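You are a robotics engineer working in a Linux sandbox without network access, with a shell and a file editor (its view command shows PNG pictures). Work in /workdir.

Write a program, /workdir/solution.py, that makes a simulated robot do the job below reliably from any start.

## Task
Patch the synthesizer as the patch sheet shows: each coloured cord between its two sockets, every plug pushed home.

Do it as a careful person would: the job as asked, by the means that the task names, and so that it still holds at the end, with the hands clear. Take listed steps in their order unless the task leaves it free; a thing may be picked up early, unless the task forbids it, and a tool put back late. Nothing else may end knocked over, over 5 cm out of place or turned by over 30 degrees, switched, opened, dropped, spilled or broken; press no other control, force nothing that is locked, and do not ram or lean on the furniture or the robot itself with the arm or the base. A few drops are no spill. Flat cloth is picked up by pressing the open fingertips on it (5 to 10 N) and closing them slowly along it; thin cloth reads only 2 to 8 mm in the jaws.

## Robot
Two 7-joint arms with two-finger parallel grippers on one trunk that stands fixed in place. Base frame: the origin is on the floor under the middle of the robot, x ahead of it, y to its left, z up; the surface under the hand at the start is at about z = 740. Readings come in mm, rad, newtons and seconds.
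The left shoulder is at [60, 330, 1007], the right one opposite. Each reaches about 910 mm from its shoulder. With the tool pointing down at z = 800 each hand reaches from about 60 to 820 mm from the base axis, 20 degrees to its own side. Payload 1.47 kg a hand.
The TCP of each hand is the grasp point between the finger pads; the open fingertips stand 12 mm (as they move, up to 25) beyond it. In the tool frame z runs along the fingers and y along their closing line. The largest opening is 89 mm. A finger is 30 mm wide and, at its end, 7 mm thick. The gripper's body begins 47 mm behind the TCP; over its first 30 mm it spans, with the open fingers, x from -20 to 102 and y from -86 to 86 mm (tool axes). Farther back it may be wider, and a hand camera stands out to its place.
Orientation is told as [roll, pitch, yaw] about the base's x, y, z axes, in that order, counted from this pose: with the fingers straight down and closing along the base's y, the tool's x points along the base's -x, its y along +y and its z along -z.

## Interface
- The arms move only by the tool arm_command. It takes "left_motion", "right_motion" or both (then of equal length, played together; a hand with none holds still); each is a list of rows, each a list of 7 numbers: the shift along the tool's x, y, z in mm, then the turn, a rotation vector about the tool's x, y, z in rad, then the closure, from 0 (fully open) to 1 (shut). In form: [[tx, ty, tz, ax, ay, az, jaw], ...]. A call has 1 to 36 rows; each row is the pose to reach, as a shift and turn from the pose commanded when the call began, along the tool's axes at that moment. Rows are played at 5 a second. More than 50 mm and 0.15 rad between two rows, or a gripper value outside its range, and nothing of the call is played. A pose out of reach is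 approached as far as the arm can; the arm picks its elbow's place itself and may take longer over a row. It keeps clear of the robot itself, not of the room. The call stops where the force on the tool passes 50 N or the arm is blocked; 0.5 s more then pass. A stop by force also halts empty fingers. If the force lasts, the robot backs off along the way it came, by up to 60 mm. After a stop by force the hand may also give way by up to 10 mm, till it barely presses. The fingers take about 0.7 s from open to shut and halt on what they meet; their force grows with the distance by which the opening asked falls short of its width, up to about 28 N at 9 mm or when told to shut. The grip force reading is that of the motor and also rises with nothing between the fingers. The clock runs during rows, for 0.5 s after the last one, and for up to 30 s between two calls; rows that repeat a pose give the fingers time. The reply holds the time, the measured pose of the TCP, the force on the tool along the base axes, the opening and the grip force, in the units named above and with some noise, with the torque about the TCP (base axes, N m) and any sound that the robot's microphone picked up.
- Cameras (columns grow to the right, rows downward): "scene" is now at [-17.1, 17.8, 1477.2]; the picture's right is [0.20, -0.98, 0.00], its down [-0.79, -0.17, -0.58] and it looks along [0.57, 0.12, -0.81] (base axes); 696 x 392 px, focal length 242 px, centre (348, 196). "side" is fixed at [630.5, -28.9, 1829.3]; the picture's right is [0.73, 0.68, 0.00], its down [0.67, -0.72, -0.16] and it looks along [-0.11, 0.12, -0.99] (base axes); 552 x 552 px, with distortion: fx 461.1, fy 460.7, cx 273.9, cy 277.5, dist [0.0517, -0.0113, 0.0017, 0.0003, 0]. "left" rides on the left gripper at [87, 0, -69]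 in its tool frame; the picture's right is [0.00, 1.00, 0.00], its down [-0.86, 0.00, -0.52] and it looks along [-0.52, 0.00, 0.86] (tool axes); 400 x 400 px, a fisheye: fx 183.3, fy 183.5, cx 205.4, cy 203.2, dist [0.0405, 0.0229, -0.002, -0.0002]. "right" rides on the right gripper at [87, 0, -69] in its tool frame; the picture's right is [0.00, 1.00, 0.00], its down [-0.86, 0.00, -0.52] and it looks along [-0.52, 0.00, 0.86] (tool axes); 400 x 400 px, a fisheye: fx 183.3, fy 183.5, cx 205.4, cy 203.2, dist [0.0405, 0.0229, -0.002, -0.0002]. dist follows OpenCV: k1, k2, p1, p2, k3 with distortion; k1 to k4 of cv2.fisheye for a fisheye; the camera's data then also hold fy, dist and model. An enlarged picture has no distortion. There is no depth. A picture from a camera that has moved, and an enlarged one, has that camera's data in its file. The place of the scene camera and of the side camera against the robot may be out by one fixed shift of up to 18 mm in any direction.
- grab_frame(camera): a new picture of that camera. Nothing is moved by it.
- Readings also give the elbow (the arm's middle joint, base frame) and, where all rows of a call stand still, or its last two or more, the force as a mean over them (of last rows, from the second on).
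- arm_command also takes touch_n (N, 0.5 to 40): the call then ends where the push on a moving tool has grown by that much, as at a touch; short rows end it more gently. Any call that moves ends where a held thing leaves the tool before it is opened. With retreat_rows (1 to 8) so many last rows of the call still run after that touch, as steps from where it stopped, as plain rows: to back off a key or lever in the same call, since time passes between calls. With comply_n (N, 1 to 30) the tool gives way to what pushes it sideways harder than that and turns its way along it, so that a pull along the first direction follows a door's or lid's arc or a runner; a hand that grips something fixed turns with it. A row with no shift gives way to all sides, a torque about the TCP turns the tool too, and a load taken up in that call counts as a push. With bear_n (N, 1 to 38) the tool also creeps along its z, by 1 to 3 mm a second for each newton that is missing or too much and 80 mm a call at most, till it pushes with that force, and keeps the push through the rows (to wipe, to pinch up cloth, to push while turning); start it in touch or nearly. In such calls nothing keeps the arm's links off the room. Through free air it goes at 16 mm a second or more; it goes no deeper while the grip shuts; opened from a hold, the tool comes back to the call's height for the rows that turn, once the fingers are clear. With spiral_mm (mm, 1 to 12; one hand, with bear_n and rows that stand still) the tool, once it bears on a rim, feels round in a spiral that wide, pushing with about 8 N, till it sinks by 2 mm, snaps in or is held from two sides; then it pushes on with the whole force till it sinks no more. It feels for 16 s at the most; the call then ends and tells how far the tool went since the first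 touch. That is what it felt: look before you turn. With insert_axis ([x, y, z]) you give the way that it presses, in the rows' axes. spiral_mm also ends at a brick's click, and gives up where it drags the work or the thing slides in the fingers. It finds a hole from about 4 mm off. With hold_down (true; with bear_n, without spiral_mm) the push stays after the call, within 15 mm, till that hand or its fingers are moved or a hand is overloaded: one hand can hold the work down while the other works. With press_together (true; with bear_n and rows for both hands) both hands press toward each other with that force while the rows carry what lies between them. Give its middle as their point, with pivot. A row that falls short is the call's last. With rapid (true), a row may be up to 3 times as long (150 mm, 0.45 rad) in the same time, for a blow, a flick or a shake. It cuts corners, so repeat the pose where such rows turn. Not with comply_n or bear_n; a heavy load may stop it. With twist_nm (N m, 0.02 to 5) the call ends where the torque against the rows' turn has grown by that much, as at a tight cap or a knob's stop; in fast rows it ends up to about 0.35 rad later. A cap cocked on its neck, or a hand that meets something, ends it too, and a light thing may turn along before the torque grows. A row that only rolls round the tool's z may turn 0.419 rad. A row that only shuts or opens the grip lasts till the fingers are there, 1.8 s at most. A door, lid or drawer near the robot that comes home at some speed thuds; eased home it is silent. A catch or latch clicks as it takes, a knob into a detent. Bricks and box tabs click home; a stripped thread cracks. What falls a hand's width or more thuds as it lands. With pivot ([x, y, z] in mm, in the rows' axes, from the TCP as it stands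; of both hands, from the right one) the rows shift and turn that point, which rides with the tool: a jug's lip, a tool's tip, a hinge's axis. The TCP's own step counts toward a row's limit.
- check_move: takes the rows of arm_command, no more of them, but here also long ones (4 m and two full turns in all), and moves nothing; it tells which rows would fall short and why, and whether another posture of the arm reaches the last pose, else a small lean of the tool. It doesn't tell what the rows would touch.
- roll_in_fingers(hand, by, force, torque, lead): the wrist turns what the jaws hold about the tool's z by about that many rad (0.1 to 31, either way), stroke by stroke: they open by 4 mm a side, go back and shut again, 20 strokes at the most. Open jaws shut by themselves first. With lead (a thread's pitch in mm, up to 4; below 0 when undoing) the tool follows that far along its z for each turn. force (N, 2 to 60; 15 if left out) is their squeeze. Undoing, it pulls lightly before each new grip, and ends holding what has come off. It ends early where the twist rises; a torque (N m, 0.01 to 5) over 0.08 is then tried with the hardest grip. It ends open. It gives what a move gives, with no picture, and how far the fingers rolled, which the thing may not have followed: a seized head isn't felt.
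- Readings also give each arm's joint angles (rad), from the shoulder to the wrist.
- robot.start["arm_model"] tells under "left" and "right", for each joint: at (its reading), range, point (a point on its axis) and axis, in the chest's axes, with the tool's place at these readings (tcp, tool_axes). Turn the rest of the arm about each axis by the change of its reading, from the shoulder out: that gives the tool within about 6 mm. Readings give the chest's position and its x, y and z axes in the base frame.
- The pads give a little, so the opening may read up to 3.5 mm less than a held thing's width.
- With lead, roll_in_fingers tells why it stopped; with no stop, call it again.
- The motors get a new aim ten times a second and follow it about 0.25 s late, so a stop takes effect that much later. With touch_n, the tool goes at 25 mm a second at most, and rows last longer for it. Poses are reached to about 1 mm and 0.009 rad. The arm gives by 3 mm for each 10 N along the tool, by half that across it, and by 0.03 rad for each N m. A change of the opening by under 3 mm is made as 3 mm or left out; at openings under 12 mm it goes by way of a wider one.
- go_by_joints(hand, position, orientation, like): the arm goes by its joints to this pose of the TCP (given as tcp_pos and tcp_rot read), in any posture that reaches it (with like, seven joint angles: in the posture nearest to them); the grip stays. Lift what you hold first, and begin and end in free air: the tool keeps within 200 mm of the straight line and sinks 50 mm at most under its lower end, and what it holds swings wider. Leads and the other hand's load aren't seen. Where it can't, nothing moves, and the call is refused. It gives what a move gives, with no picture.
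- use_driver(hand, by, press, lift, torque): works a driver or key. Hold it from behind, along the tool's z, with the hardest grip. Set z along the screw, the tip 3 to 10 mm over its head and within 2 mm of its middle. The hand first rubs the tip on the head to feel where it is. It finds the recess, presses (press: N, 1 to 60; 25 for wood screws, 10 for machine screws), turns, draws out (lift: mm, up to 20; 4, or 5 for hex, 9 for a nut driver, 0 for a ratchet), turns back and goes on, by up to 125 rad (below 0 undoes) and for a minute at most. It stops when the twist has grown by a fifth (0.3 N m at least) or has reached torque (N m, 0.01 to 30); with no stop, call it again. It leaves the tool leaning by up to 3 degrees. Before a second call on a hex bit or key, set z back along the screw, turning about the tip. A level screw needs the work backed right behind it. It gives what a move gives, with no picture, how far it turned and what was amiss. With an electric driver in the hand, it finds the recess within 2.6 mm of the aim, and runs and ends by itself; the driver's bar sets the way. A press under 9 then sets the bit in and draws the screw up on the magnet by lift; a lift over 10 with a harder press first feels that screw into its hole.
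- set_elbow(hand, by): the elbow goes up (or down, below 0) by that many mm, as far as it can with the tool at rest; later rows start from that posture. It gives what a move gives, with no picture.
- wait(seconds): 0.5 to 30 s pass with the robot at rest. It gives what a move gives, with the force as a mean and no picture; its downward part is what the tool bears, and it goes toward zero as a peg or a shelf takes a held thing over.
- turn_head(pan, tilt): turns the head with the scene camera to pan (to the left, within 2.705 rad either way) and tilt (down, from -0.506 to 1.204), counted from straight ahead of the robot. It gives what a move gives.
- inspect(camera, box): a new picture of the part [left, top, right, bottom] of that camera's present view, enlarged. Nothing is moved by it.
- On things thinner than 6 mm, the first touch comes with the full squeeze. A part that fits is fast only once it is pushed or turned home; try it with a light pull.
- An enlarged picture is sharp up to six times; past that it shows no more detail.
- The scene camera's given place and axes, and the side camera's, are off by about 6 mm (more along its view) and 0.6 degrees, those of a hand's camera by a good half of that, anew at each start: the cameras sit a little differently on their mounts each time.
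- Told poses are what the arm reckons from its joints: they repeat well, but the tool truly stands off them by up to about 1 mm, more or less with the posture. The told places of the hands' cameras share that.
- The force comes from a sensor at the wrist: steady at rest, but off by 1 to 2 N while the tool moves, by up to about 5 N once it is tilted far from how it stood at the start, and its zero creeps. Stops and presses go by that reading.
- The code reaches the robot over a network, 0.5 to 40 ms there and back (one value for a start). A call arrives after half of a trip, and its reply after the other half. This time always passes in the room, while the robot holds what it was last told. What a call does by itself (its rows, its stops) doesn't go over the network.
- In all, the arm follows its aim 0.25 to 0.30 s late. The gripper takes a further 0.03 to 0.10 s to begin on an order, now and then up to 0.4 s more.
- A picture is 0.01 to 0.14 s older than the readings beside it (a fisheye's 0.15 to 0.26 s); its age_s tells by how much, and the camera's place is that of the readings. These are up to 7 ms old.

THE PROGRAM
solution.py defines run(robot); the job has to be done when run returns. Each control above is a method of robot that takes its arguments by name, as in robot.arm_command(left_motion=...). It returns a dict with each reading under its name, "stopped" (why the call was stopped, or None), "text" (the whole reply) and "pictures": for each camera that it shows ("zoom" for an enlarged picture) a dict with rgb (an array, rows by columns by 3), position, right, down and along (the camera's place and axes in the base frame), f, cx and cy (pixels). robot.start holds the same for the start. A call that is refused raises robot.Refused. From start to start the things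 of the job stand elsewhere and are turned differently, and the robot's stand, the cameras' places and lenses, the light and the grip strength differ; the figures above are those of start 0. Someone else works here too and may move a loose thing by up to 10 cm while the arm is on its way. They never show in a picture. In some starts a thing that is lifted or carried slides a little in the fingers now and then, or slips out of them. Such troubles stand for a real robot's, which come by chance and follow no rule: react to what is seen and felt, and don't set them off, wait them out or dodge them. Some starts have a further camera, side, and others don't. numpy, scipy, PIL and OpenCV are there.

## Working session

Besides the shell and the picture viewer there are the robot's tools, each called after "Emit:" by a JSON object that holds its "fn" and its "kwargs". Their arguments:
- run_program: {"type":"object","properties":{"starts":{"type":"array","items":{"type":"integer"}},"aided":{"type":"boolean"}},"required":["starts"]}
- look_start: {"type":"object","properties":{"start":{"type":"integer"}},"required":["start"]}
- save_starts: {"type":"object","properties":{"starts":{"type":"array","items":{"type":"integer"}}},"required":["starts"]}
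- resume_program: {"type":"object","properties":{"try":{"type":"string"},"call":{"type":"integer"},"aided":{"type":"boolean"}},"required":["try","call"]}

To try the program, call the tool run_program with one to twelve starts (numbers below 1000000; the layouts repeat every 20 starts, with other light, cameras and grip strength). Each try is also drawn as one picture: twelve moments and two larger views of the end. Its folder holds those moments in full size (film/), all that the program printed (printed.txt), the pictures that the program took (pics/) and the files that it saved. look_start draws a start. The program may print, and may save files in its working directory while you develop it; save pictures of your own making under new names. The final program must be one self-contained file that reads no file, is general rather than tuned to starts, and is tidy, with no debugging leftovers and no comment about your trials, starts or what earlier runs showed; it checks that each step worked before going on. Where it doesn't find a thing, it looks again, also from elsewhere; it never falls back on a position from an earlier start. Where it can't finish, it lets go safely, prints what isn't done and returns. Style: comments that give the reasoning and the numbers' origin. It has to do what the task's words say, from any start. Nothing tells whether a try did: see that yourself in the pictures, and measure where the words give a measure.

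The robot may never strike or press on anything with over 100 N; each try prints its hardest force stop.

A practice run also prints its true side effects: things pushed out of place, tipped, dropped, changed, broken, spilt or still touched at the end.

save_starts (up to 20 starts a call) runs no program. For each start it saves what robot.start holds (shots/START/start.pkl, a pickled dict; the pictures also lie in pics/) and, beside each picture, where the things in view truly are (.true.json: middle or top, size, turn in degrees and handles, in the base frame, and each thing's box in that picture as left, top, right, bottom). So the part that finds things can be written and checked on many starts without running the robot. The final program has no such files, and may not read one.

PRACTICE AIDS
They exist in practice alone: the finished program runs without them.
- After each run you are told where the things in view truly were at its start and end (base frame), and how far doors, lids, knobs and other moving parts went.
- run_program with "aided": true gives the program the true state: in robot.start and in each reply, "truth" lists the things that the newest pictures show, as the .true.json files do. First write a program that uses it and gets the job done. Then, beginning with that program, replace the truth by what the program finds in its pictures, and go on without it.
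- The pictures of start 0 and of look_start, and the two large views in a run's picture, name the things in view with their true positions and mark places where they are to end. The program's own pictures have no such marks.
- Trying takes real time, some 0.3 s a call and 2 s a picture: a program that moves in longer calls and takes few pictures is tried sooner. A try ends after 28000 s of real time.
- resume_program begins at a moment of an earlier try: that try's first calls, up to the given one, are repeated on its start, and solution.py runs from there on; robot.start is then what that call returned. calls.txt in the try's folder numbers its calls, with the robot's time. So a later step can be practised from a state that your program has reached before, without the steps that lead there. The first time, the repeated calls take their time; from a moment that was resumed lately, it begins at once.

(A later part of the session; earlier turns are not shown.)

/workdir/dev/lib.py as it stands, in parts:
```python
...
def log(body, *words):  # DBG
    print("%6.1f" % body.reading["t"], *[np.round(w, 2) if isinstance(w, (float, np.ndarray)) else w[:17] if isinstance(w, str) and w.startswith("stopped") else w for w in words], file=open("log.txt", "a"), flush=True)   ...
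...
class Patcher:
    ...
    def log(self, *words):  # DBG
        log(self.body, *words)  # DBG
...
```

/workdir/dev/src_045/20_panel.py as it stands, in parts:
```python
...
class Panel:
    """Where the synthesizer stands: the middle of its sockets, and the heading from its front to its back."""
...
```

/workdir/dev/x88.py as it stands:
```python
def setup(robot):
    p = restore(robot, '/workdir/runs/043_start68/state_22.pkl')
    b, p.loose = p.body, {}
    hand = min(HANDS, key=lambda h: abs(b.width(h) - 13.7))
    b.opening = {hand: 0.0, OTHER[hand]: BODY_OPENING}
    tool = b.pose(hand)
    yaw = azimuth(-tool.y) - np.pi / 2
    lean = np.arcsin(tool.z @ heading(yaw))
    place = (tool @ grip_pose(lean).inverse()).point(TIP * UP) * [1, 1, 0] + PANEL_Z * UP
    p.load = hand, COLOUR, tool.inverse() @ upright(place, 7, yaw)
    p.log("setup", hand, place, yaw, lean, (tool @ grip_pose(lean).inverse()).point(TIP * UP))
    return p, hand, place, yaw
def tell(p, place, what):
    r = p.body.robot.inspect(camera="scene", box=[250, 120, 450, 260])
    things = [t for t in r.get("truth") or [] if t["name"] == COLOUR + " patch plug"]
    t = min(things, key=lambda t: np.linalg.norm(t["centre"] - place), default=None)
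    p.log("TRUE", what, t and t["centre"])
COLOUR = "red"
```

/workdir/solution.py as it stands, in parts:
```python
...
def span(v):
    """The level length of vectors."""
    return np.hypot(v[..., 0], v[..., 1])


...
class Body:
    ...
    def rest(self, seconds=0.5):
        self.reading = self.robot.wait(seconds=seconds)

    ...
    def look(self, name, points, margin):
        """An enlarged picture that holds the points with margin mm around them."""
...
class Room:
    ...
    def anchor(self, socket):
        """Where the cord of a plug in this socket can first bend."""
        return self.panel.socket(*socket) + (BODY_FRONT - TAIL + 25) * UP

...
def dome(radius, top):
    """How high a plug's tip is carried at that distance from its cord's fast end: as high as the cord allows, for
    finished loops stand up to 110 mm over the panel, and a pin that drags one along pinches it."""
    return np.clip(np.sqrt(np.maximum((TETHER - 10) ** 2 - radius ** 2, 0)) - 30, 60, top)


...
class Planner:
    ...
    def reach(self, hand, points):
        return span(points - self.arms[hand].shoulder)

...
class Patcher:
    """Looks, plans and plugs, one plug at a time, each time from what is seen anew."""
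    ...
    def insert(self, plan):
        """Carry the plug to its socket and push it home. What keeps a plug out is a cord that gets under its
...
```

View /workdir/dev/a.png

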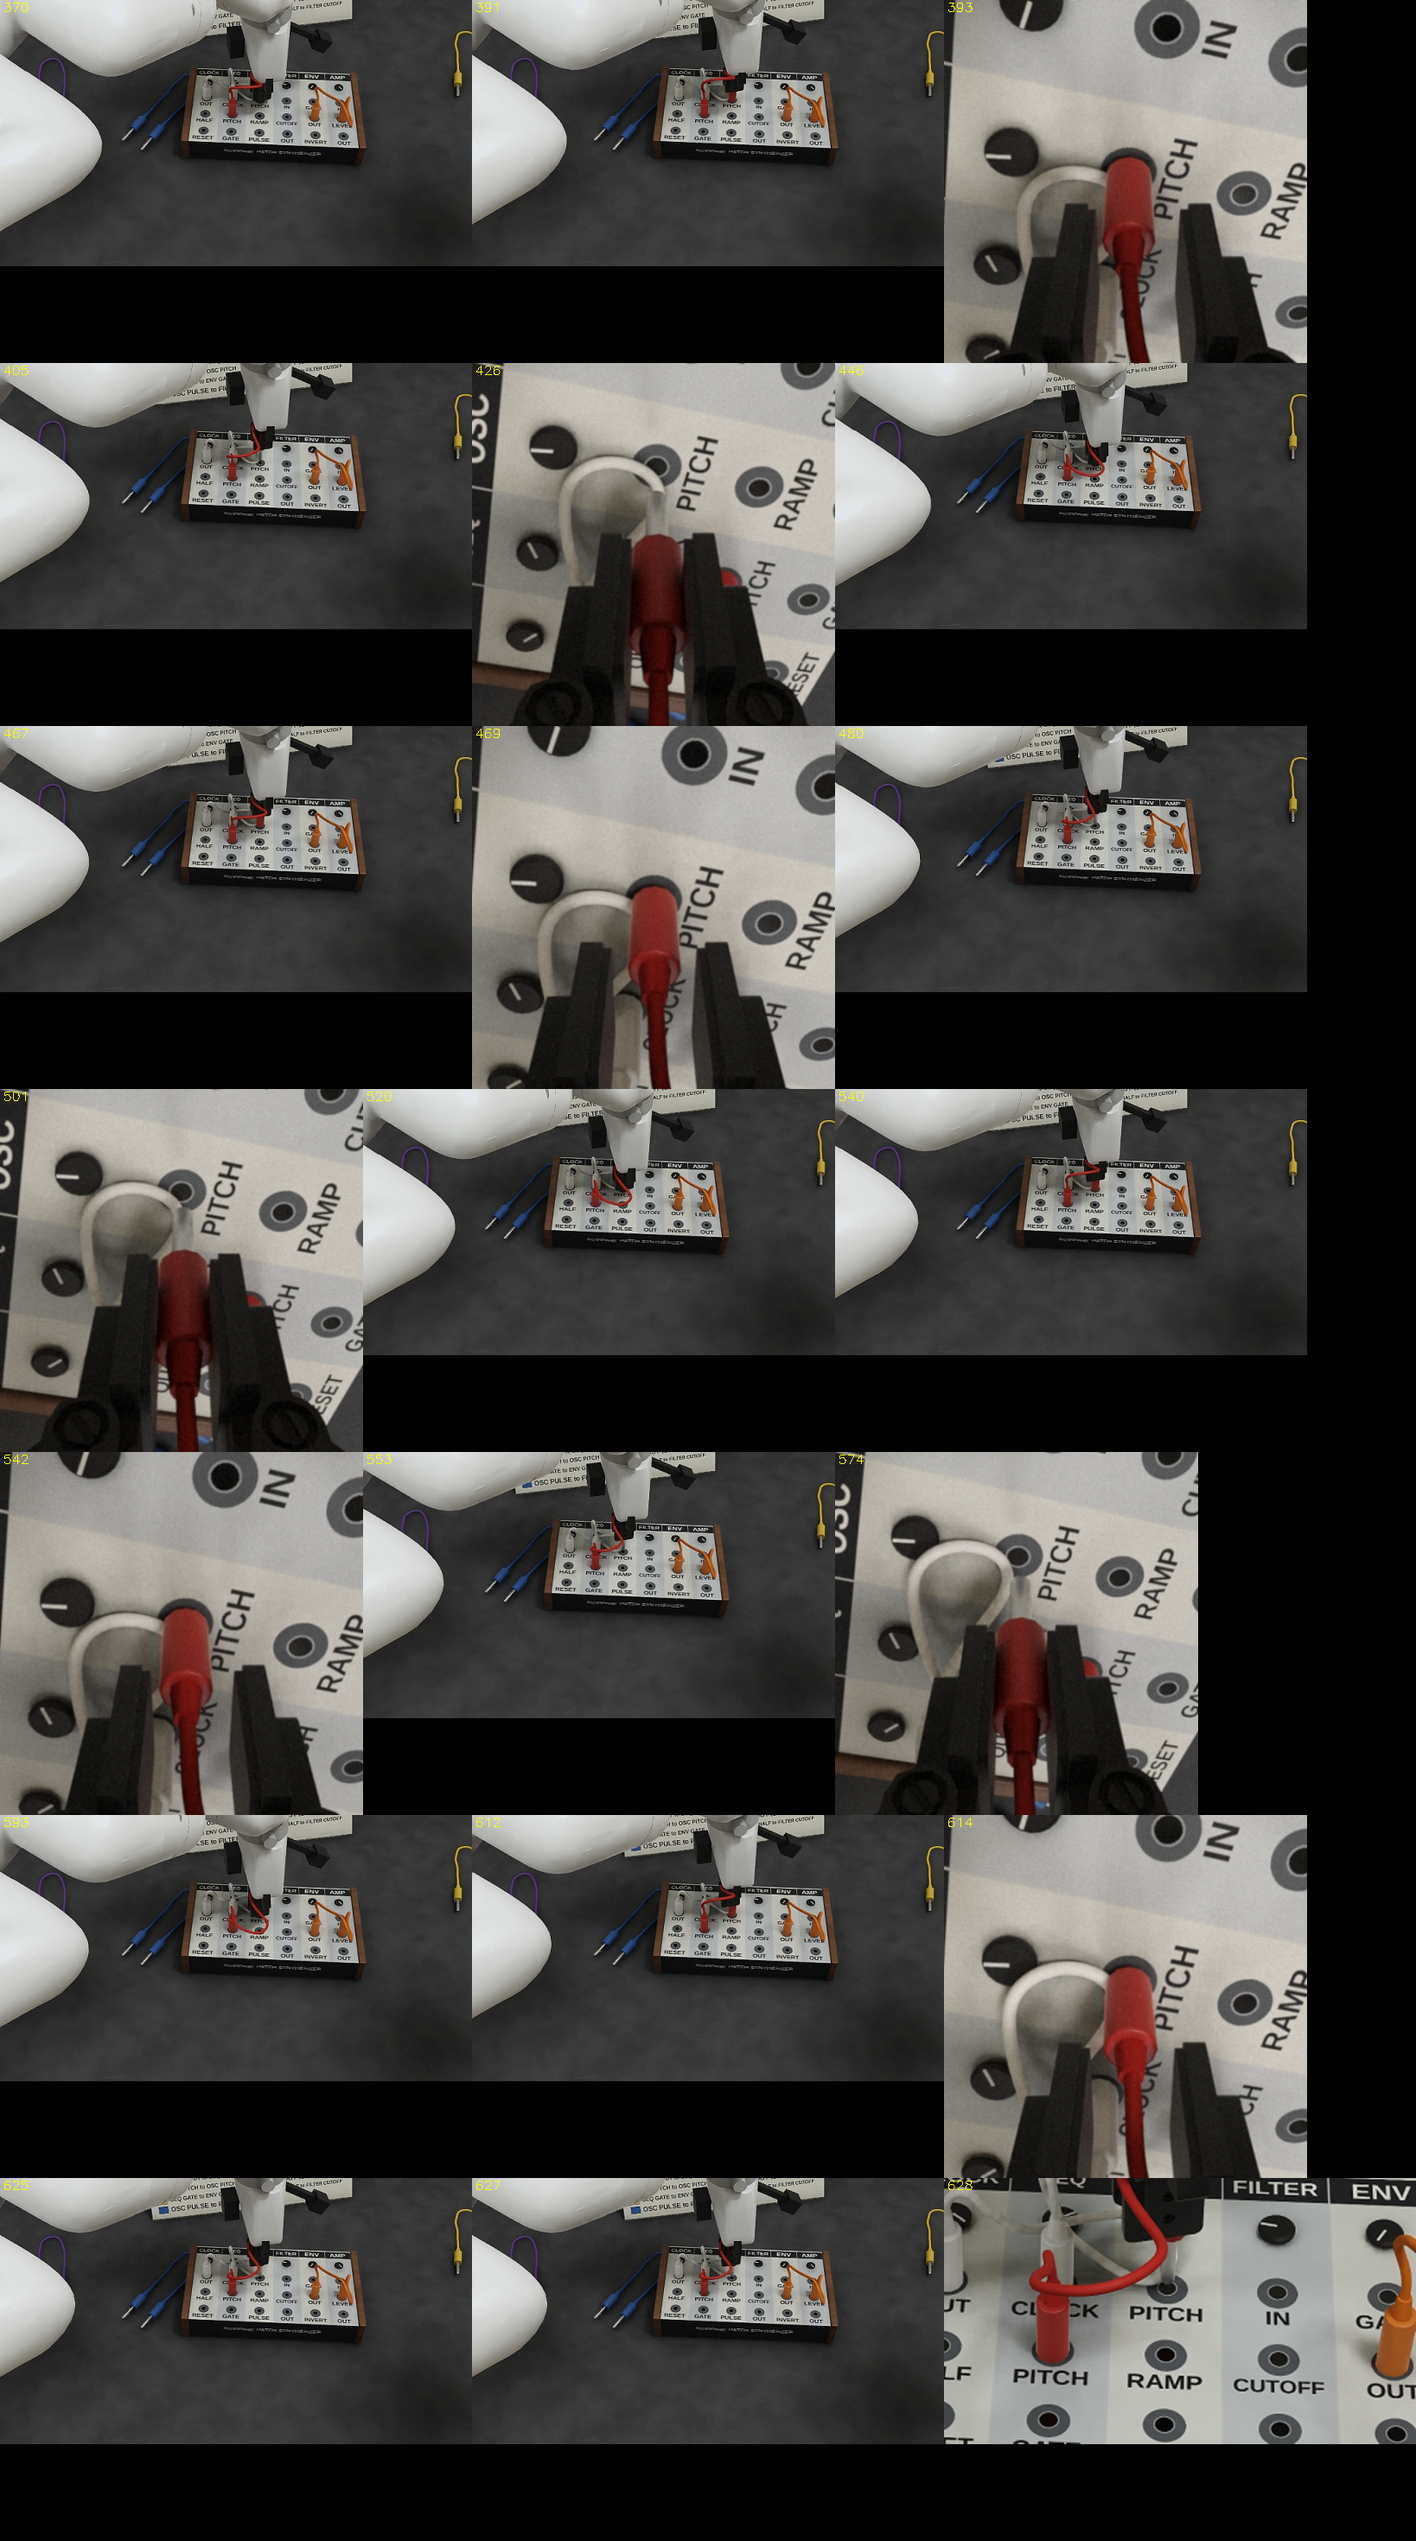

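```bash
cd /workdir; python3 - <<'E'
import glob,re
for d in sorted(glob.glob('runs/04[0-4]_*/log.txt')+glob.glob('runs/03[5-9]_*/log.txt')):
    L=open(d).read().split('\n'); n=0; plan=None; out=[]
    for l in L:
        w=l.split()
        if len(w)<2: continue
        if w[1]=='PLAN': plan=' '.join(w[2:5]); n=0
        if w[1]=='AGAIN': n+=1; t=w[0]
        if w[1]=='in' and n: out.append('%s t=%s again=%d'%(plan,t,n)); n=0
        if w[1]=='TROUBLE' and n: out.append('%s t=%s again=%d FAIL'%(plan,t,n)); n=0
    print(d.split('/')[1],out)
E
```

```text
035_start19 []
036_start19 []
037_start19 []
038_start19 []
039_start19 []
039_start39 []
040_start19 []
040_start39 []
041_start48 ['blue (2, 2) t=1068.4 again=2']
041_start51 ['blue (0, 3) t=1029.6 again=1']
041_start52 []
041_start53 ['yellow (0, 4) t=1656.0 again=2']
041_start54 []
041_start55 []
041_start58 []
041_start59 ['purple (1, 0) t=911.7 again=2']
041_start63 []
041_start70 []
041_start77 []
041_start79 []
043_start119 []
043_start60 []
043_start61 ['blue (2, 2) t=1001.7 again=1']
043_start62 []
043_start64 ['blue (2, 2) t=1032.7 again=2', 'green (2, 3) t=1422.9 again=2']
043_start65 []
043_start66 []
043_start67 ['purple (1, 0) t=890.3 again=1']
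043_start68 ['yellow (2, 1) t=1670.3 again=3']
043_start69 ['yellow (0, 4) t=1578.5 again=1 FAIL']
043_start78 ['yellow (2, 1) t=1479.6 again=2']
043_start99 ['red (0, 2) t=584.2 again=2']
044_start67 ['white (0, 1) t=696.5 again=5']
044_start69 []
```

```bash
cd /workdir; cat src/60_plan.py
```

```text
# ---------------------------------------------------------------------------------------------------- planning

# The picker's 30 mm wide fingers cover the pin from 5 mm before the body on. Shut, they end 25.3 mm beyond the TCP.
# Their ends are rounded and ride over a pin that they take too high, so they go 10 mm under its axis, or to the table.
PINCH, PINCH_DEPTH, FINGER_LENGTH = 25.0, 15.0, 25.3
# The setter holds the body's back 20 mm, which keeps its fingertips 10 mm off the panel and leaves the cord 40 mm
# to bend out under the palm.
PAD_ON_PLUG, PAD_ON_TOOL = -14.0, 16.0
GRIP_LENGTH = PAD_ON_PLUG - BODY_BACK + FINGER_LENGTH - PAD_ON_TOOL
TETHER = 190.0   # how far apart two plugs' tails may be, 25 mm up the cord each: 267 mm of cord, less 25 to spare
DANGLE_Z = 1060.0  # with one plug this high the other hangs free
NO_WAY = 40.0    # a cost from which on a move is not tried
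DETOUR = 15.0    # the cost of laying a plug down elsewhere first


def worse(value, good, bad):
    """A cost that is 0 up to good and grows as a square, to NO_WAY at bad."""
    return NO_WAY * np.maximum(0, (value - good) / (bad - good)) ** 2


def pinch_pose(plug, facing, lean, floor):
    """The picker's pose on a lying plug's pin. Its camera is on the cord's side for facing = 1, on the tip's for -1;
    its top leans toward the tip by lean."""
    ahead = heading(azimuth(plug.axis))
    down = -np.multiply.outer(np.cos(lean), UP) - np.multiply.outer(np.sin(lean), ahead)
    pose = Pose(plug.at(PINCH) - PINCH_DEPTH * down, axes(down, -np.multiply.outer(facing, ahead)))
    corner = pose.place[..., 2] - FINGER_LENGTH * np.cos(lean) - 15 * np.abs(np.sin(lean))
    return pose + np.multiply.outer(np.maximum(0, floor - corner), UP)


def viewpoints(grasp, facing):
    """Two poses from which the picker's camera looks steeply down on the plug's body, past its own fingers."""
    return [grasp.shifted(np.multiply.outer(facing - 1, [35, 0, 0]) + [0, aside, -65]) for aside in (35, -35)]


def pinched(tool, plug, roll):
    """The plug's pose in the picker's axes once the jaws have centred it. A plug's z points to its tip; its x is the
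    side that the setter's camera will be on, here so far round the plug from the picker's y."""
    middle, axis = tool.inverse().point(plug.middle), plug.axis @ tool.axes
    return Pose(middle * [1, 0, 1], axes(axis * [1, 0, 1], np.array([0, 1, 0])) @ turn(np.multiply.outer(roll, UP)))


def grip_pose(lean):
    """The setter's pose in the plug's axes. Leaning toward the shoulder gives 270 mm more reach a radian."""
    return Pose(PAD_ON_PLUG * UP, turn(np.multiply.outer(lean, [0, 1, 0]))).shifted(-PAD_ON_TOOL * UP)


def upright(socket, height, yaw):
    """The pose of a plug whose tip is so high over a socket."""
    return Pose(socket + (height + TIP) * UP, axes(-UP, heading(yaw)))


def approach(plug_pose, lean):
    """The setter's way onto a plug, from the upper side so that the cord is brushed down: wait, look, near, hold."""
    offsets = [55, 0, -100], [25, 0, -45], [8, 0, -8], [0, 0, 0]
    return [plug_pose.shifted(offset) @ grip_pose(lean) for offset in offsets]


def withdrawal(tool):
    """The picker's way off a plug that it has handed over."""
    rise = np.multiply.outer(np.maximum(0, 1000 - tool.place[..., 2]), UP)
    return [tool.shifted(-70 * UP), tool.shifted(-120 * UP) + rise]


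def plug_yaw(pose):
    """The heading of a plug's x once its tip is tilted straight down."""
    return azimuth(pose.x + pose.x[..., 2:] / (1 - pose.z[..., 2:]) * pose.z)


def dome(radius, top):
    """How high a plug's tip is carried at that distance from its cord's fast end: as high as the cord allows, for
    finished loops stand up to 110 mm over the panel, and a pin that drags one along pinches it."""
    return np.clip(np.sqrt(np.maximum((TETHER - 10) ** 2 - radius ** 2, 0)) - 30, 60, top)


def roundabout(lying, meeting, goal, anchor, top):
    """The poses by which a plug goes from the hand-over to its socket while its cord is fast at anchor, and the twist
    that the cord has then. It goes round the anchor in the sense in which it turns itself: the other way round, its
    cord would wind about the pin and keep it from going home."""
    first, start, end = (azimuth(pose.place - anchor) for pose in (lying, meeting, goal))
    spin = wrap(plug_yaw(goal) - plug_yaw(meeting))
    arc = wrap(plug_yaw(meeting) - start) + spin - wrap(plug_yaw(goal) - end)
    vias = []
    for share in (0.15, 0.45, 0.75):
        radius = np.clip((1 - share) * span(meeting.place - anchor) + share * span(goal.place - anchor), 70, 160)
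        place = anchor + radius[:, None] * heading(start + share * arc)
        place[:, 2] = PANEL_Z + TIP + dome(radius, top)
        vias.append(Pose(place, meeting.toward(goal, share).axes))
    # A flat arch that is swung round one foot turns its other foot twice as far.
    twist = (wrap(azimuth(lying.z) - first) + wrap(plug_yaw(meeting) - plug_yaw(lying)) + spin
             - 2 * (wrap(start - first) + arc))
    return vias, twist


@functools.cache
def parking(arm, hand):
    """The posture in which a hand is out of the head camera's way and of the other hand's."""
    return arm.posture(Pose([340, 430 * SIDE[hand], 1080], axes(-UP, heading(0.0))))[0]


class Planner:
    """Chooses among many ways of doing each step by following them all with the arms' models."""

    def __init__(self, arms, room):
        self.arms, self.room = arms, room
        self.parked = {hand: arms[hand].balls(parking(arms[hand], hand)) for hand in HANDS}
        self.random, self.whim = np.random.default_rng(0), 0.0

    def varied(self, cost):
        """The costs, shuffled a little for a step that has failed, so that it is not done the same way again."""
        return cost + self.whim * self.random.random(np.shape(cost))

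    def reach(self, hand, points):
        return span(points - self.arms[hand].shoulder)

    def raised(self, hand, pose, z):
        """The pose lifted to z and drawn in as far as the reach shrinks: 715 mm at z = 850, 610 at 1100."""
        out = pose.place - self.arms[hand].shoulder
        excess = np.maximum(0, span(out) - np.interp(z, (850, 1100), (690, 570)))
        return pose + (np.multiply.outer(z - pose.place[..., 2], UP) - excess[..., None] * heading(azimuth(out)))

    def cost(self, hand, q, miss):
        balls = self.arms[hand].balls(q)
        return (self.arms[hand].strain(q) + worse(miss, 0.002, 0.01) + self.room.crowding(balls)
                + worse(gap(balls, self.parked[OTHER[hand]]), 20, -20))

    def follow(self, hand, poses, q=None):
        """Follow the poses from the postures q, or from the best for the first pose. Gives the postures at all the
        poses and the cost of the worst moment."""
        arm = self.arms[hand]
        q, miss = arm.posture(poses[0]) if q is None else (q, 0.0)
        postures, cost = [q], self.cost(hand, q, miss)
        for start, end in zip(poses, poses[1:]):
            count = int(np.ceil(start.stride(end, 80, 0.35) + 1e-6))
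            for share in np.arange(1, count + 1) / count:
                pose = start.toward(end, share)
                q, miss = arm.solve(pose, np.broadcast_to(q, (*pose.place.shape[:-1], 7)), 4, 0.1)
                cost = np.maximum(cost, self.cost(hand, q, miss))
            postures.append(q)
        return postures, cost

    def picks(self, hand, plug, tethered):
        """The ways to pinch a plug and to lift it, the best for each way that the hand can face."""
        # Upright fingers reach deepest; they lean only for a steep plug, or for the sake of the arm.
        slope = -np.arcsin(plug.axis[2])
        facing, extra = choices((1.0, -1.0), (0.0, 0.1, -0.1, 0.2, -0.2))
        lean = np.clip(slope - np.clip(slope, -0.22, 0.22) + extra, -0.35, 0.35)
        grasp = pinch_pose(plug, facing, lean, self.room.floor(plug.at(PINCH)))
        path = [self.raised(hand, grasp, 940.0), *viewpoints(grasp, facing), grasp]
        if tethered:
            path.append(grasp + 80 * UP)
        else:
            # The cord is drawn out from under whatever lies on it, then lifted till its other end hangs free, and
            # taken to the front along the case's side.
            panel = self.room.panel
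            path.append(grasp + (30 * heading(azimuth(plug.axis)) + 45 * UP))
            path.append(self.raised(hand, grasp + -60 * panel.back, DANGLE_Z))
            behind = np.maximum(0, (path[-1].place - panel.middle) @ panel.back - CASE[0] + 140)
            path.append(path[-1] + -np.multiply.outer(behind, panel.back))
        postures, cost = self.follow(hand, path)
        cost = self.varied(cost + 10 * np.abs(extra) + 600 * np.maximum(0, extra) * np.clip(slope, 0, 0.2)
                           + (facing < 0) + worse(self.reach(hand, grasp.place), 600, 1100))
        best = {min(np.flatnonzero(facing == way), key=cost.__getitem__) for way in (1, -1)}
        return [Plan(cost=cost[i], picker=hand, facing=facing[i], above=postures[0][i], grasp=grasp[i],
                     lift=[pose[i] for pose in path[4:]], lifted=postures[-1][i]) for i in best if cost[i] < NO_WAY]

    def landing(self, socket, partner, colour):
        """The heading from a socket in which the cord's other plug had best lie, and its cost. That plug has to be
        on free table, and a hand has to be able to pass it on from there to the partner socket."""
        room = self.room
        place, goal = room.panel.socket(*socket), room.panel.socket(*partner)
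        ways = np.arange(36) * np.pi / 18
        line = place + np.multiply.outer([125, 160, 195, 230, 260], heading(ways))
        line[..., 2] = TABLE_Z
        # The farther that plug has to go round this one, the more the cord gets twisted.
        cost = (worse(np.abs(wrap(ways - azimuth(goal - place))), 2.0, 4.8) + np.cos(ways - room.panel.yaw) + 1
                + worse(room.panel.outside(line[0]), 80, -40) + worse(inside(room.table, line[3]), 60, -20)
                + worse(room.sheet.distance(line[3]), 200, 50) + worse(room.free(line[:2], colour).min(0), 30, -70)
                + worse(room.free(line[2:], colour).min(0), 60, -30))
        options = []
        for hand in HANDS:
            reach = self.reach(hand, line[2])
            total = self.varied(cost + worse(reach, 600, 900) + worse(reach, 330, 150)
                                + worse(self.reach(OTHER[hand], goal), 690, 800))
            options.append((total.min(), hand, total.argmin()))
        best, back = (ways[min(options)[2]], 2 * NO_WAY), azimuth(place - goal)
        for total, hand, i in sorted(options):
            plug = Plug(colour, line[2, i] + BODY_R * UP, heading(ways[i]))
            for pick in self.picks(hand, plug, True) if total < best[1] else ():
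                plan = total < best[1] and self.transfer(pick, plug, partner, room.anchor(socket), back)
                sequel = max(plan.cost - 10, 0) if plan else NO_WAY  # an easy hand-over costs up to 10
                best = min(best, (ways[i], total + sequel), key=lambda option: option[1])
        return best

    def insertions(self, hand, socket, cord_way, height):
        """The ways to hold a plug over and in a socket; its cord leaves the hand on the side away from the camera."""
        yaw, lean = choices(np.arange(18) * np.pi / 9, (0.0, 0.15, -0.15, 0.3, -0.3))
        place = self.room.panel.socket(*socket)
        path = [upright(place, h, yaw) @ grip_pose(lean) for h in (height, BODY_FRONT - TIP)]
        postures, cost = self.follow(hand, path)
        cost = self.varied(cost + 8 * np.abs(lean) + worse(np.abs(wrap(yaw + np.pi - cord_way)), 0.5, 6.0))
        best = np.argsort(cost)[:12]
        best = best[cost[best] < NO_WAY]
        return yaw[best], lean[best], postures[0][best], cost[best]

    def extraction(self, socket):
        """The hand, yaw and lean with which to take hold of a standing plug."""
        colour = self.room.plugged.pop(socket)  # the fingers need not keep clear of this one
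        options = [(cost, hand, yaw, lean) for hand in HANDS
                   for yaw, lean, _, cost in zip(*self.insertions(hand, socket, self.room.panel.yaw + np.pi, 60))]
        self.room.plugged[socket] = colour
        if not options:
            raise Trouble(f"no hand reaches the standing {colour} plug")
        return min(options)[1:]

    def meetings(self, plug, anchor):
        """Poses of a plug for the hand-over, and their costs. It points down at a slant so that its cord hangs to
        one side. A cord that is fast at anchor has to lead there, without being swept through the standing plugs."""
        if anchor is None:
            x, y, way = choices((320, 380, 440, 500), (-220, -75, 75, 220), np.arange(12) * np.pi / 6)
            places = np.column_stack([x, y, np.full(len(x), DANGLE_Z - 40)])
        else:
            radius, z, around, aside = choices((130, 170, 210), (860, 900), np.arange(18) * np.pi / 9, (-0.6, 0, 0.6))
            places, way = anchor + radius[:, None] * heading(around), around + aside
            places[:, 2] = z
        poses = Pose(places, axes(np.sin(0.6) * heading(way) - np.cos(0.6) * UP, UP))
        if anchor is None:  # should it slip, the cord has to fall on the table
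            hanging = places - 60 * heading(way)
            cost = worse(self.room.panel.outside(hanging), 90, -30) + worse(inside(self.room.table, hanging), 150, -30)
        else:
            cost = (worse(np.linalg.norm(poses.point((TAIL - 25) * UP) - anchor, axis=1), TETHER - 15, TETHER + 15)
                    + worse(self.room.panel.outside(places), 70, -40) + 2 * np.abs(aside)
                    + worse(np.abs(wrap(around - azimuth(plug.middle - anchor))), 0.8, 3.0))
        return poses[cost < NO_WAY / 2], self.varied(cost[cost < NO_WAY / 2])

    def transfer(self, pick, plug, socket, anchor, cord_way):
        """The best way from a pick to a socket, or None. cord_way is the heading from the socket to the anchor, or
        to where the other plug is to lie."""
        picker, setter = pick.picker, OTHER[pick.picker]
        place = self.room.panel.socket(*socket)
        top = np.interp(self.reach(setter, place), (665, 690), (120, 60))  # the reach shrinks with the height
        height = self.room.hurdle(socket, cord_way) if anchor is None else dome(span(place - anchor), top)
        yaw, lean, over, set_cost = self.insertions(setter, socket, cord_way, height)
        poses, cost = self.meetings(plug, anchor)
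        if not len(yaw) or not len(cost):
            return None
        # Crossed exactly, the setter's knuckle would graze the picker's camera; 0.45 rad to either side clears it.
        index, roll = choices(np.arange(len(cost)), (0.45, -0.45, np.pi + 0.45, np.pi - 0.45))
        offer = poses[index] @ pinched(pick.grasp, plug, roll).inverse()
        # The picker turns by less than 2.4 rad and never holds the plug from below.
        keep = (np.linalg.norm(rotvec(pick.lift[-1].axes.T @ offer.axes), axis=1) < 2.4) & (offer.z[:, 2] < 0.45)
        if not keep.any():
            return None
        index, roll, offer = index[keep], roll[keep], offer[keep]
        (_, *offered), pick_cost = self.follow(picker, [pick.lift[-1], offer, *withdrawal(offer)], pick.lifted)
        offered.append((offered[-1] + parking(self.arms[picker], picker)) / 2)
        # A wrist that reaches round to the setter's side would have to go home under the setter's arm.
        pick_cost = (pick_cost + cost[index] + np.linalg.norm(offer.place - pick.lift[-1].place, axis=1) / 400
                     + worse(-SIDE[picker] * offer.point(-250 * UP)[:, 1], 0, 220))

        m, s = choices(np.argsort(pick_cost)[:60], np.arange(len(yaw)))
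        meeting, goal = poses[index[m]], upright(place, height, yaw[s])
        if anchor is None:  # the dangling plug touches down tip first 230 mm out, and topples as the hand goes on
            vias, twist = [upright(place + 280 * heading(cord_way), DANGLE_Z - 110 - PANEL_Z, yaw[s])], 0.0
        else:
            vias, twist = roundabout(pick.grasp @ pinched(pick.grasp, plug, roll[m]), meeting, goal, anchor, top)
        path = [pose @ grip_pose(lean[s]) for pose in (goal, *vias[::-1])] + approach(meeting, lean[s])[::-1]
        postures, carry_cost = self.follow(setter, path, over[s])
        taking = [self.arms[setter].balls(q) for q in postures[-4:]]
        giving = [self.arms[picker].balls(q[m]) for q in offered]
        apart = np.min([gap(balls, giving[0]) for balls in taking] + [gap(taking[0], balls) for balls in giving], 0)
        total = (pick.cost + pick_cost[m] + set_cost[s] + carry_cost + worse(apart, 10, -4)
                 + np.linalg.norm(rotvec(flip(meeting.axes) @ goal.axes), axis=1) / 2 + worse(np.abs(twist), 2.6, 8.5))
        i = total.argmin()
        if total[i] > NO_WAY:
            return None
        twist = twist + 0 * total  # DBG
        return Plan(**{**vars(pick), "cost": total[i]}, plug=plug, socket=socket, roll=roll[m[i]], meeting=meeting[i],
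                    twist=twist[i],  # DBG
                    wait=postures[-1][i], lean=lean[s[i]], yaw=yaw[s[i]], vias=[via[i] for via in vias], height=height,
                    top=top if anchor is None else height)

    def laying(self, hand, start, q, held, colour, socket, way):
        """The best way from the pose start to lay a held plug down, as poses, and its cost. A cord that is fast in
        a socket is laid from there toward the heading way; a free one is laid out in front of the case, toward the
        other hand."""
        room = self.room
        if socket is not None:
            aside, radius = choices((0, 0.3, -0.3, 0.6, -0.6), (190, 205))
            way = way + aside
            places = room.panel.socket(*socket) + radius[:, None] * heading(way)
            cost = (5 * np.abs(aside) + (radius < 200) + worse(room.free(places, colour), 50, -70)
                    + worse(room.panel.outside(places), 70, -10))
        else:
            x, y, way = choices(np.arange(280, 561, 40), (-180, -90, 0, 90), -np.pi / 2 + np.arange(-3, 4) * 0.3)
            places, way = np.column_stack([x, y * SIDE[hand], x * 0]), way * SIDE[hand]
            line = places - np.multiply.outer(np.arange(-40, 380, 30), heading(way))
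            cost = (worse(self.reach(OTHER[hand], places), 540, 760) + worse(room.free(line, colour).min(0), 40, -90)
                    + worse(inside(room.table, line).min(0), 70, 0) + worse(room.panel.outside(line).min(0), 70, 0))
        # The plug comes down as flat as the hand allows: a setter, whose z is the plug's, slants at 0.8 rad.
        slant = 0.8 * (held.z[2] > 0.7)
        lying = axes(np.cos(slant) * heading(way) - np.sin(slant) * UP, UP)
        lying = Pose(places * [1, 1, 0] + (TABLE_Z + BODY_R + 1 + TIP * np.sin(slant)) * UP, lying)
        down = min((lying @ Pose(0 * UP, turn(roll * UP)) @ held.inverse() for roll in np.arange(4) * np.pi / 2),
                   key=lambda tool: tool.z[0, 2] - 0.1 * tool.x[0, 2])
        corner = down.place[:, 2] + FINGER_LENGTH * down.z[:, 2] - 15 * np.abs(down.x[:, 2])
        down = down + np.multiply.outer(np.maximum(0, TABLE_Z + 1.2 - corner), UP)
        path = [down + 70 * UP, down]
        if socket is None:
            path.insert(0, down + (-270 * heading(way) + (DANGLE_Z - TABLE_Z - 30) * UP))
        cost = cost + self.follow(hand, [start, *path], q)[1]
        return [pose[cost.argmin()] for pose in path], cost.min()
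```

```bash
cd /workdir; grep -n "class Panel" -A22 src/20_panel.py | head -40; grep -n "class Plan" -A6 src/*.py | head; grep -n "^Plan" src/*.py
cat > dev/x88run.py <<'E'
def run(robot):
    p, hand, place, yaw = setup(robot); b = p.body
    press = Patcher.press
    def told(self, zero, most):
        ok = press(self, zero, most); p.log("press", most, ok); tell(p, place, "pressed"); return ok
    Patcher.press = told
    Patcher.locate_panel = Patcher.refine_panel = lambda *a: None
    globals()["ring_centre"] = lambda *a: None
    shift, socket = place - p.room.panel.socket(0, 2), Panel.socket
    Panel.socket = lambda self, *a: socket(self, *a) + shift
    p.room.plugged.update({(0, 0): "white", (0, 1): "white", (1, 1): "red", (1, 4): "orange", (1, 5): "orange"})
    top = np.interp(p.planner.reach(hand, place), (665, 690), (120, 60))
    height = dome(span(place - p.room.anchor((1, 1))), top); p.log("height", height)
    try:
        p.insert(Plan(socket=(0, 2), yaw=yaw, height=height, top=height, vias=[]))
    except Trouble as t:
        p.log("TROUBLE", str(t))
    b.rest(3); tell(p, place, "end")
    b.look("scene", place, 60)
E
dev/b.sh - < <(cat dev/x88.py dev/x88run.py); python3 -m py_compile solution.py
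```

```text
3:class Panel:
4-    """Where the synthesizer stands: the middle of its sockets, and the heading from its front to its back."""
5-
6-    def __init__(self, middle, yaw):
7-        self.middle, self.yaw = np.array(middle, float), float(yaw)
8-        self.back, self.left = heading(yaw), heading(yaw + np.pi / 2)
9-
10-    def socket(self, row, col):
11-        return self.middle + (1 - row) * ROW_PITCH * self.back + (2.5 - col) * COL_PITCH * self.left
12-
13-    def sockets(self):
14-        return np.array([self.socket(*s) for s in SOCKETS])
15-
16-    def corners(self):
17-        """The corners of the case's face: front left and right, back left and right."""
18-        return np.array([self.middle + end * self.back + side * CASE[2] * self.left
19-                         for end in CASE[:2] for side in (1, -1)])
20-
21-    def outside(self, points):
22-        """Level distance from the case; below 0 over it."""
23-        offset = np.asarray(points) - self.middle
24-        x, y = offset @ self.back, offset @ self.left
25-        dx, dy = np.maximum(CASE[0] - x, x - CASE[1]), np.abs(y) - CASE[2]
src/60_plan.py:101:class Planner:
src/60_plan.py-102-    """Chooses among many ways of doing each step by following them all with the arms' models."""
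src/60_plan.py-103-
src/60_plan.py-104-    def __init__(self, arms, room):
src/60_plan.py-105-        self.arms, self.room = arms, room
src/60_plan.py-106-        self.parked = {hand: arms[hand].balls(parking(arms[hand], hand)) for hand in HANDS}
src/60_plan.py-107-        self.random, self.whim = np.random.default_rng(0), 0.0
```

Emit:
{"fn": "resume_program", "kwargs": {"try": "045_start88", "call": 305, "aided": true}}

```text
start 88: the program ran to its end; ended at 1142 s after 431 calls; force stops 0; side effects: none; picture: runs/050_start88/film.png
truly, at the start (base frame, mm): white patch cord middle [617.0, -249.0, 743.0]; white patch plug middle [523.0, -293.0, 747.0], turned -53.0 degrees; white patch plug middle [546.0, -325.0, 747.0], turned -54.0 degrees; red patch cord middle [804.0, 197.0, 743.0]; red patch plug middle [703.0, 224.0, 747.0], turned -93.0 degrees; red patch plug middle [701.0, 184.0, 747.0], turned -94.0 degrees; yellow patch cord middle [810.0, -484.0, 743.0]; yellow patch plug middle [716.0, -438.0, 747.0], turned -105.0 degrees; yellow patch plug middle [706.0, -476.0, 747.0], turned -105.0 degrees; blue patch cord middle [681.0, 92.0, 743.0]; blue patch plug middle [602.0, 161.0, 747.0], turned -120.0 degrees; blue patch plug middle [582.0, 127.0, 747.0], turned -120.0 degrees; green patch cord middle [616.0, 400.0, 743.0]; green patch plug middle [512.0, 411.0, 747.0], turned -84.0 degrees; green patch plug middle [516.0, 371.0, 747.0], turned -84.0 degrees; orange patch cord middle [692.0, -417.0, 743.0]
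truly, at the end (base frame, mm): white patch cord middle [652.0, -13.0, 819.0]; white patch plug middle [634.0, 34.0, 795.0], turned 136.0 degrees; white patch plug middle [632.0, -12.0, 795.0], turned 36.0 degrees; red patch cord middle [568.0, -46.0, 864.0]; red patch plug middle [630.0, -58.0, 795.0], turned 38.0 degrees; red patch plug middle [595.0, -11.0, 795.0], turned 64.0 degrees; yellow patch cord middle [810.0, -484.0, 743.0]; yellow patch plug middle [716.0, -438.0, 747.0], turned -105.0 degrees; yellow patch plug middle [706.0, -476.0, 747.0], turned -105.0 degrees; blue patch cord middle [681.0, 92.0, 743.0]; blue patch plug middle [602.0, 161.0, 747.0], turned -120.0 degrees; blue patch plug middle [582.0, 127.0, 747.0], turned -120.0 degrees; green patch cord middle [616.0, 400.0, 743.0]; green patch plug middle [512.0, 411.0, 747.0], turned -84.0 degrees; green patch plug middle [516.0, 371.0, 747.0], turned -84.0 degrees; orange patch cord middle [548.0, -170.0, 870.0]
```

```bash
cd /workdir; d=$(ls -d runs/*_start88 | tail -1); echo $d; grep -v "nudge\|brush" $d/log.txt | cut -c1-130; tail -22 $d/log.txt | cut -c1-100
```

```text
runs/050_start88
 599.6 setup left [629.62 -57.85 790.  ] -1.39 -0.0 [629.62 -57.85 797.9 ]
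 599.6 height 62.3
 603.5 hover 13.6 [-0.2 -0.3 -0.1] [ 0.7   0.91 -0.22  0.84  0.17  1.4  -0.86]
 605.5 ring None
 606.9 aligned [-0.1 -0.5  0.3] ('TRUE-est', [0.5, -1.1, 1.7], 32.0, 0)
 609.5 feel 0 0 None 10.9 [-0.5  0.3  0.1]
 628.8 press 22 False
 628.8 TRUE pressed [630.0, -58.0, 799.0]
 636.0 shove 8.1 26.59 20.7 [ 0.4 -0.4  1.1]
 644.3    note ['heard: snap']
 650.6 press 38 False
 650.6 TRUE pressed [630.0, -58.0, 797.0]
 655.4 regrip 13.6 1.1
 660.1    note ['heard: pop']
 666.0 AGAIN
 671.5 drawn in 2
 694.4 aligned [-0.4 -0.3  0.3] ('TRUE-est', [0.4, 0.2, 1.0], 36.0, 1)
 697.0 feel 0 0 None 8.83 [-0.3 -2.7  0.8]
 716.3 press 22 False
 716.3 TRUE pressed [630.0, -59.0, 798.0]
 723.9 shove 7.5 26.63 20.3 [1.3 0.2 0.3]
 738.4 press 38 False
 738.4 TRUE pressed [630.0, -58.0, 798.0]
 743.5 regrip 13.3 0.2
 752.9 AGAIN
 758.9 ring None
 764.0 drawn in 4
 786.3 aligned [-0.5 -0.5  0. ] ('TRUE-est', [0.7, 1.3, 0.8], 38.0, 1)
 788.6 feel 0 0 stopped in row 9  2.87 [-0.1 -1.2  0.1]
 809.1 press 22 False
 809.1 TRUE pressed [630.0, -58.0, 797.0]
 816.8 shove 7.5 26.35 21.8 [ 2.4 -0.9  0.1]
 830.2 press 38 False
 830.2 TRUE pressed [630.0, -58.0, 797.0]
 835.2 regrip 13.6 0.5
 846.2 AGAIN
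 850.2 drawn in 8
 852.6 ring None
 876.3 drawn in 4
 881.7 aligned [-0.6 -0.2 -0.2] ('TRUE-est', [-0.4, 0.5, 0.9], 39.0, 1)
 883.7 feel 0 0 stopped in row 7  2.88 [-0.2 -0.7 -0.1]
 905.4 press 22 False
 905.4 TRUE pressed [630.0, -58.0, 799.0]
 912.7 shove 7.5 26.54 21.2 [ 1.7 -0.9  0. ]
 928.4 press 38 False
 928.4 TRUE pressed [630.0, -58.0, 799.0]
 933.2 regrip 13.6 0.7
 942.6 AGAIN
 949.0 ring None
 960.5 drawn in 4
 978.1 aligned [-0.7 -0.2 -0.2] ('TRUE-est', [-1.2, 0.8, 0.3], 39.0, 2)
 980.3 feel 0 0 stopped in row 8  2.09 [-0.4 -0.2  0.3]
1002.7 press 22 False
1002.7 TRUE pressed [630.0, -58.0, 799.0]
1010.0 shove 7.5 26.72 20.3 [ 0.3 -0.1  0.9]
1024.6 press 38 False
1024.6 TRUE pressed [630.0, -58.0, 798.0]
1029.6 regrip 13.6 0.3
1039.1 AGAIN
1043.0 drawn in 6
1045.4 ring None
1051.5 drawn in 4
1074.2 aligned [-0.6 -0.4 -0.1] ('TRUE-est', [-0.8, 0.5, 0.2], 39.0, 2)
1076.5 feel 0 0 stopped in row 9  1.96 [-0.3 -0.7  0.4]
1098.1 press 22 False
1098.1 TRUE pressed [630.0, -58.0, 798.0]
1106.0 shove 7.5 26.22 21.6 [ 2.4 -1.7 -0.2]
1113.1    note ['heard: snap']
1126.1 pull 30.53 -0.03 -1.5
1126.1 press 38 True
1126.1 TRUE pressed [630.0, -58.0, 795.0]
1126.1 in 30.57 [ 0.1 -0.9 -1.6] ('TRUE-est', [0.4, -0.2, 0.0], 38.0, 0)
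1141.6 TRUE end [630.0, -58.0, 795.0]
1107.2   nudge 4.0 26.22 [-0.8  1.3  5.4]
1108.4   nudge 4.0 26.57 [-1.7  1.4  9.6]
1109.5   nudge 4.0 27.13 [-2.4  2.5 14. ]
1110.7   nudge 4.0 27.08 [-4.   2.7 18.3]
1111.9   nudge 3.42 28.28 [-1.3  0.9 18.9]
1113.1    note ['heard: snap']
1113.1   nudge 3.06 30.48 [-1.6  1.7 20.2]
1114.3   nudge 0.0 30.56 [-1.   0.4 19.9]
1115.4   nudge 0.06 30.53 [ 1.  -0.4 19.1]
1116.8   nudge -7.0 30.6 [ 3.5 -2.2 10.7]
1118.2   nudge -5.35 30.57 [ 4.1 -3.1  5.2]
1119.4   nudge -2.6 30.56 [ 0.9 -0.4  4.9]
1120.6   nudge -2.45 30.48 [ 2.3 -1.5  1.2]
1121.7   nudge -0.8 30.51 [ 1.  -2.   0.2]
1122.9   nudge -0.8 30.53 [ 0.1 -0.3  0.3]
1124.9   nudge -0.8 30.55 [ 0.6 -0.4  0.1]
1126.1   nudge -0.8 30.57 [ 0.7 -0.5 -1.5]
1126.1 pull 30.53 -0.03 -1.5
1126.1 press 38 True
1126.1 TRUE pressed [630.0, -58.0, 795.0]
1126.1 in 30.57 [ 0.1 -0.9 -1.6] ('TRUE-est', [0.4, -0.2, 0.0], 38.0, 0)
1141.6 TRUE end [630.0, -58.0, 795.0]
```

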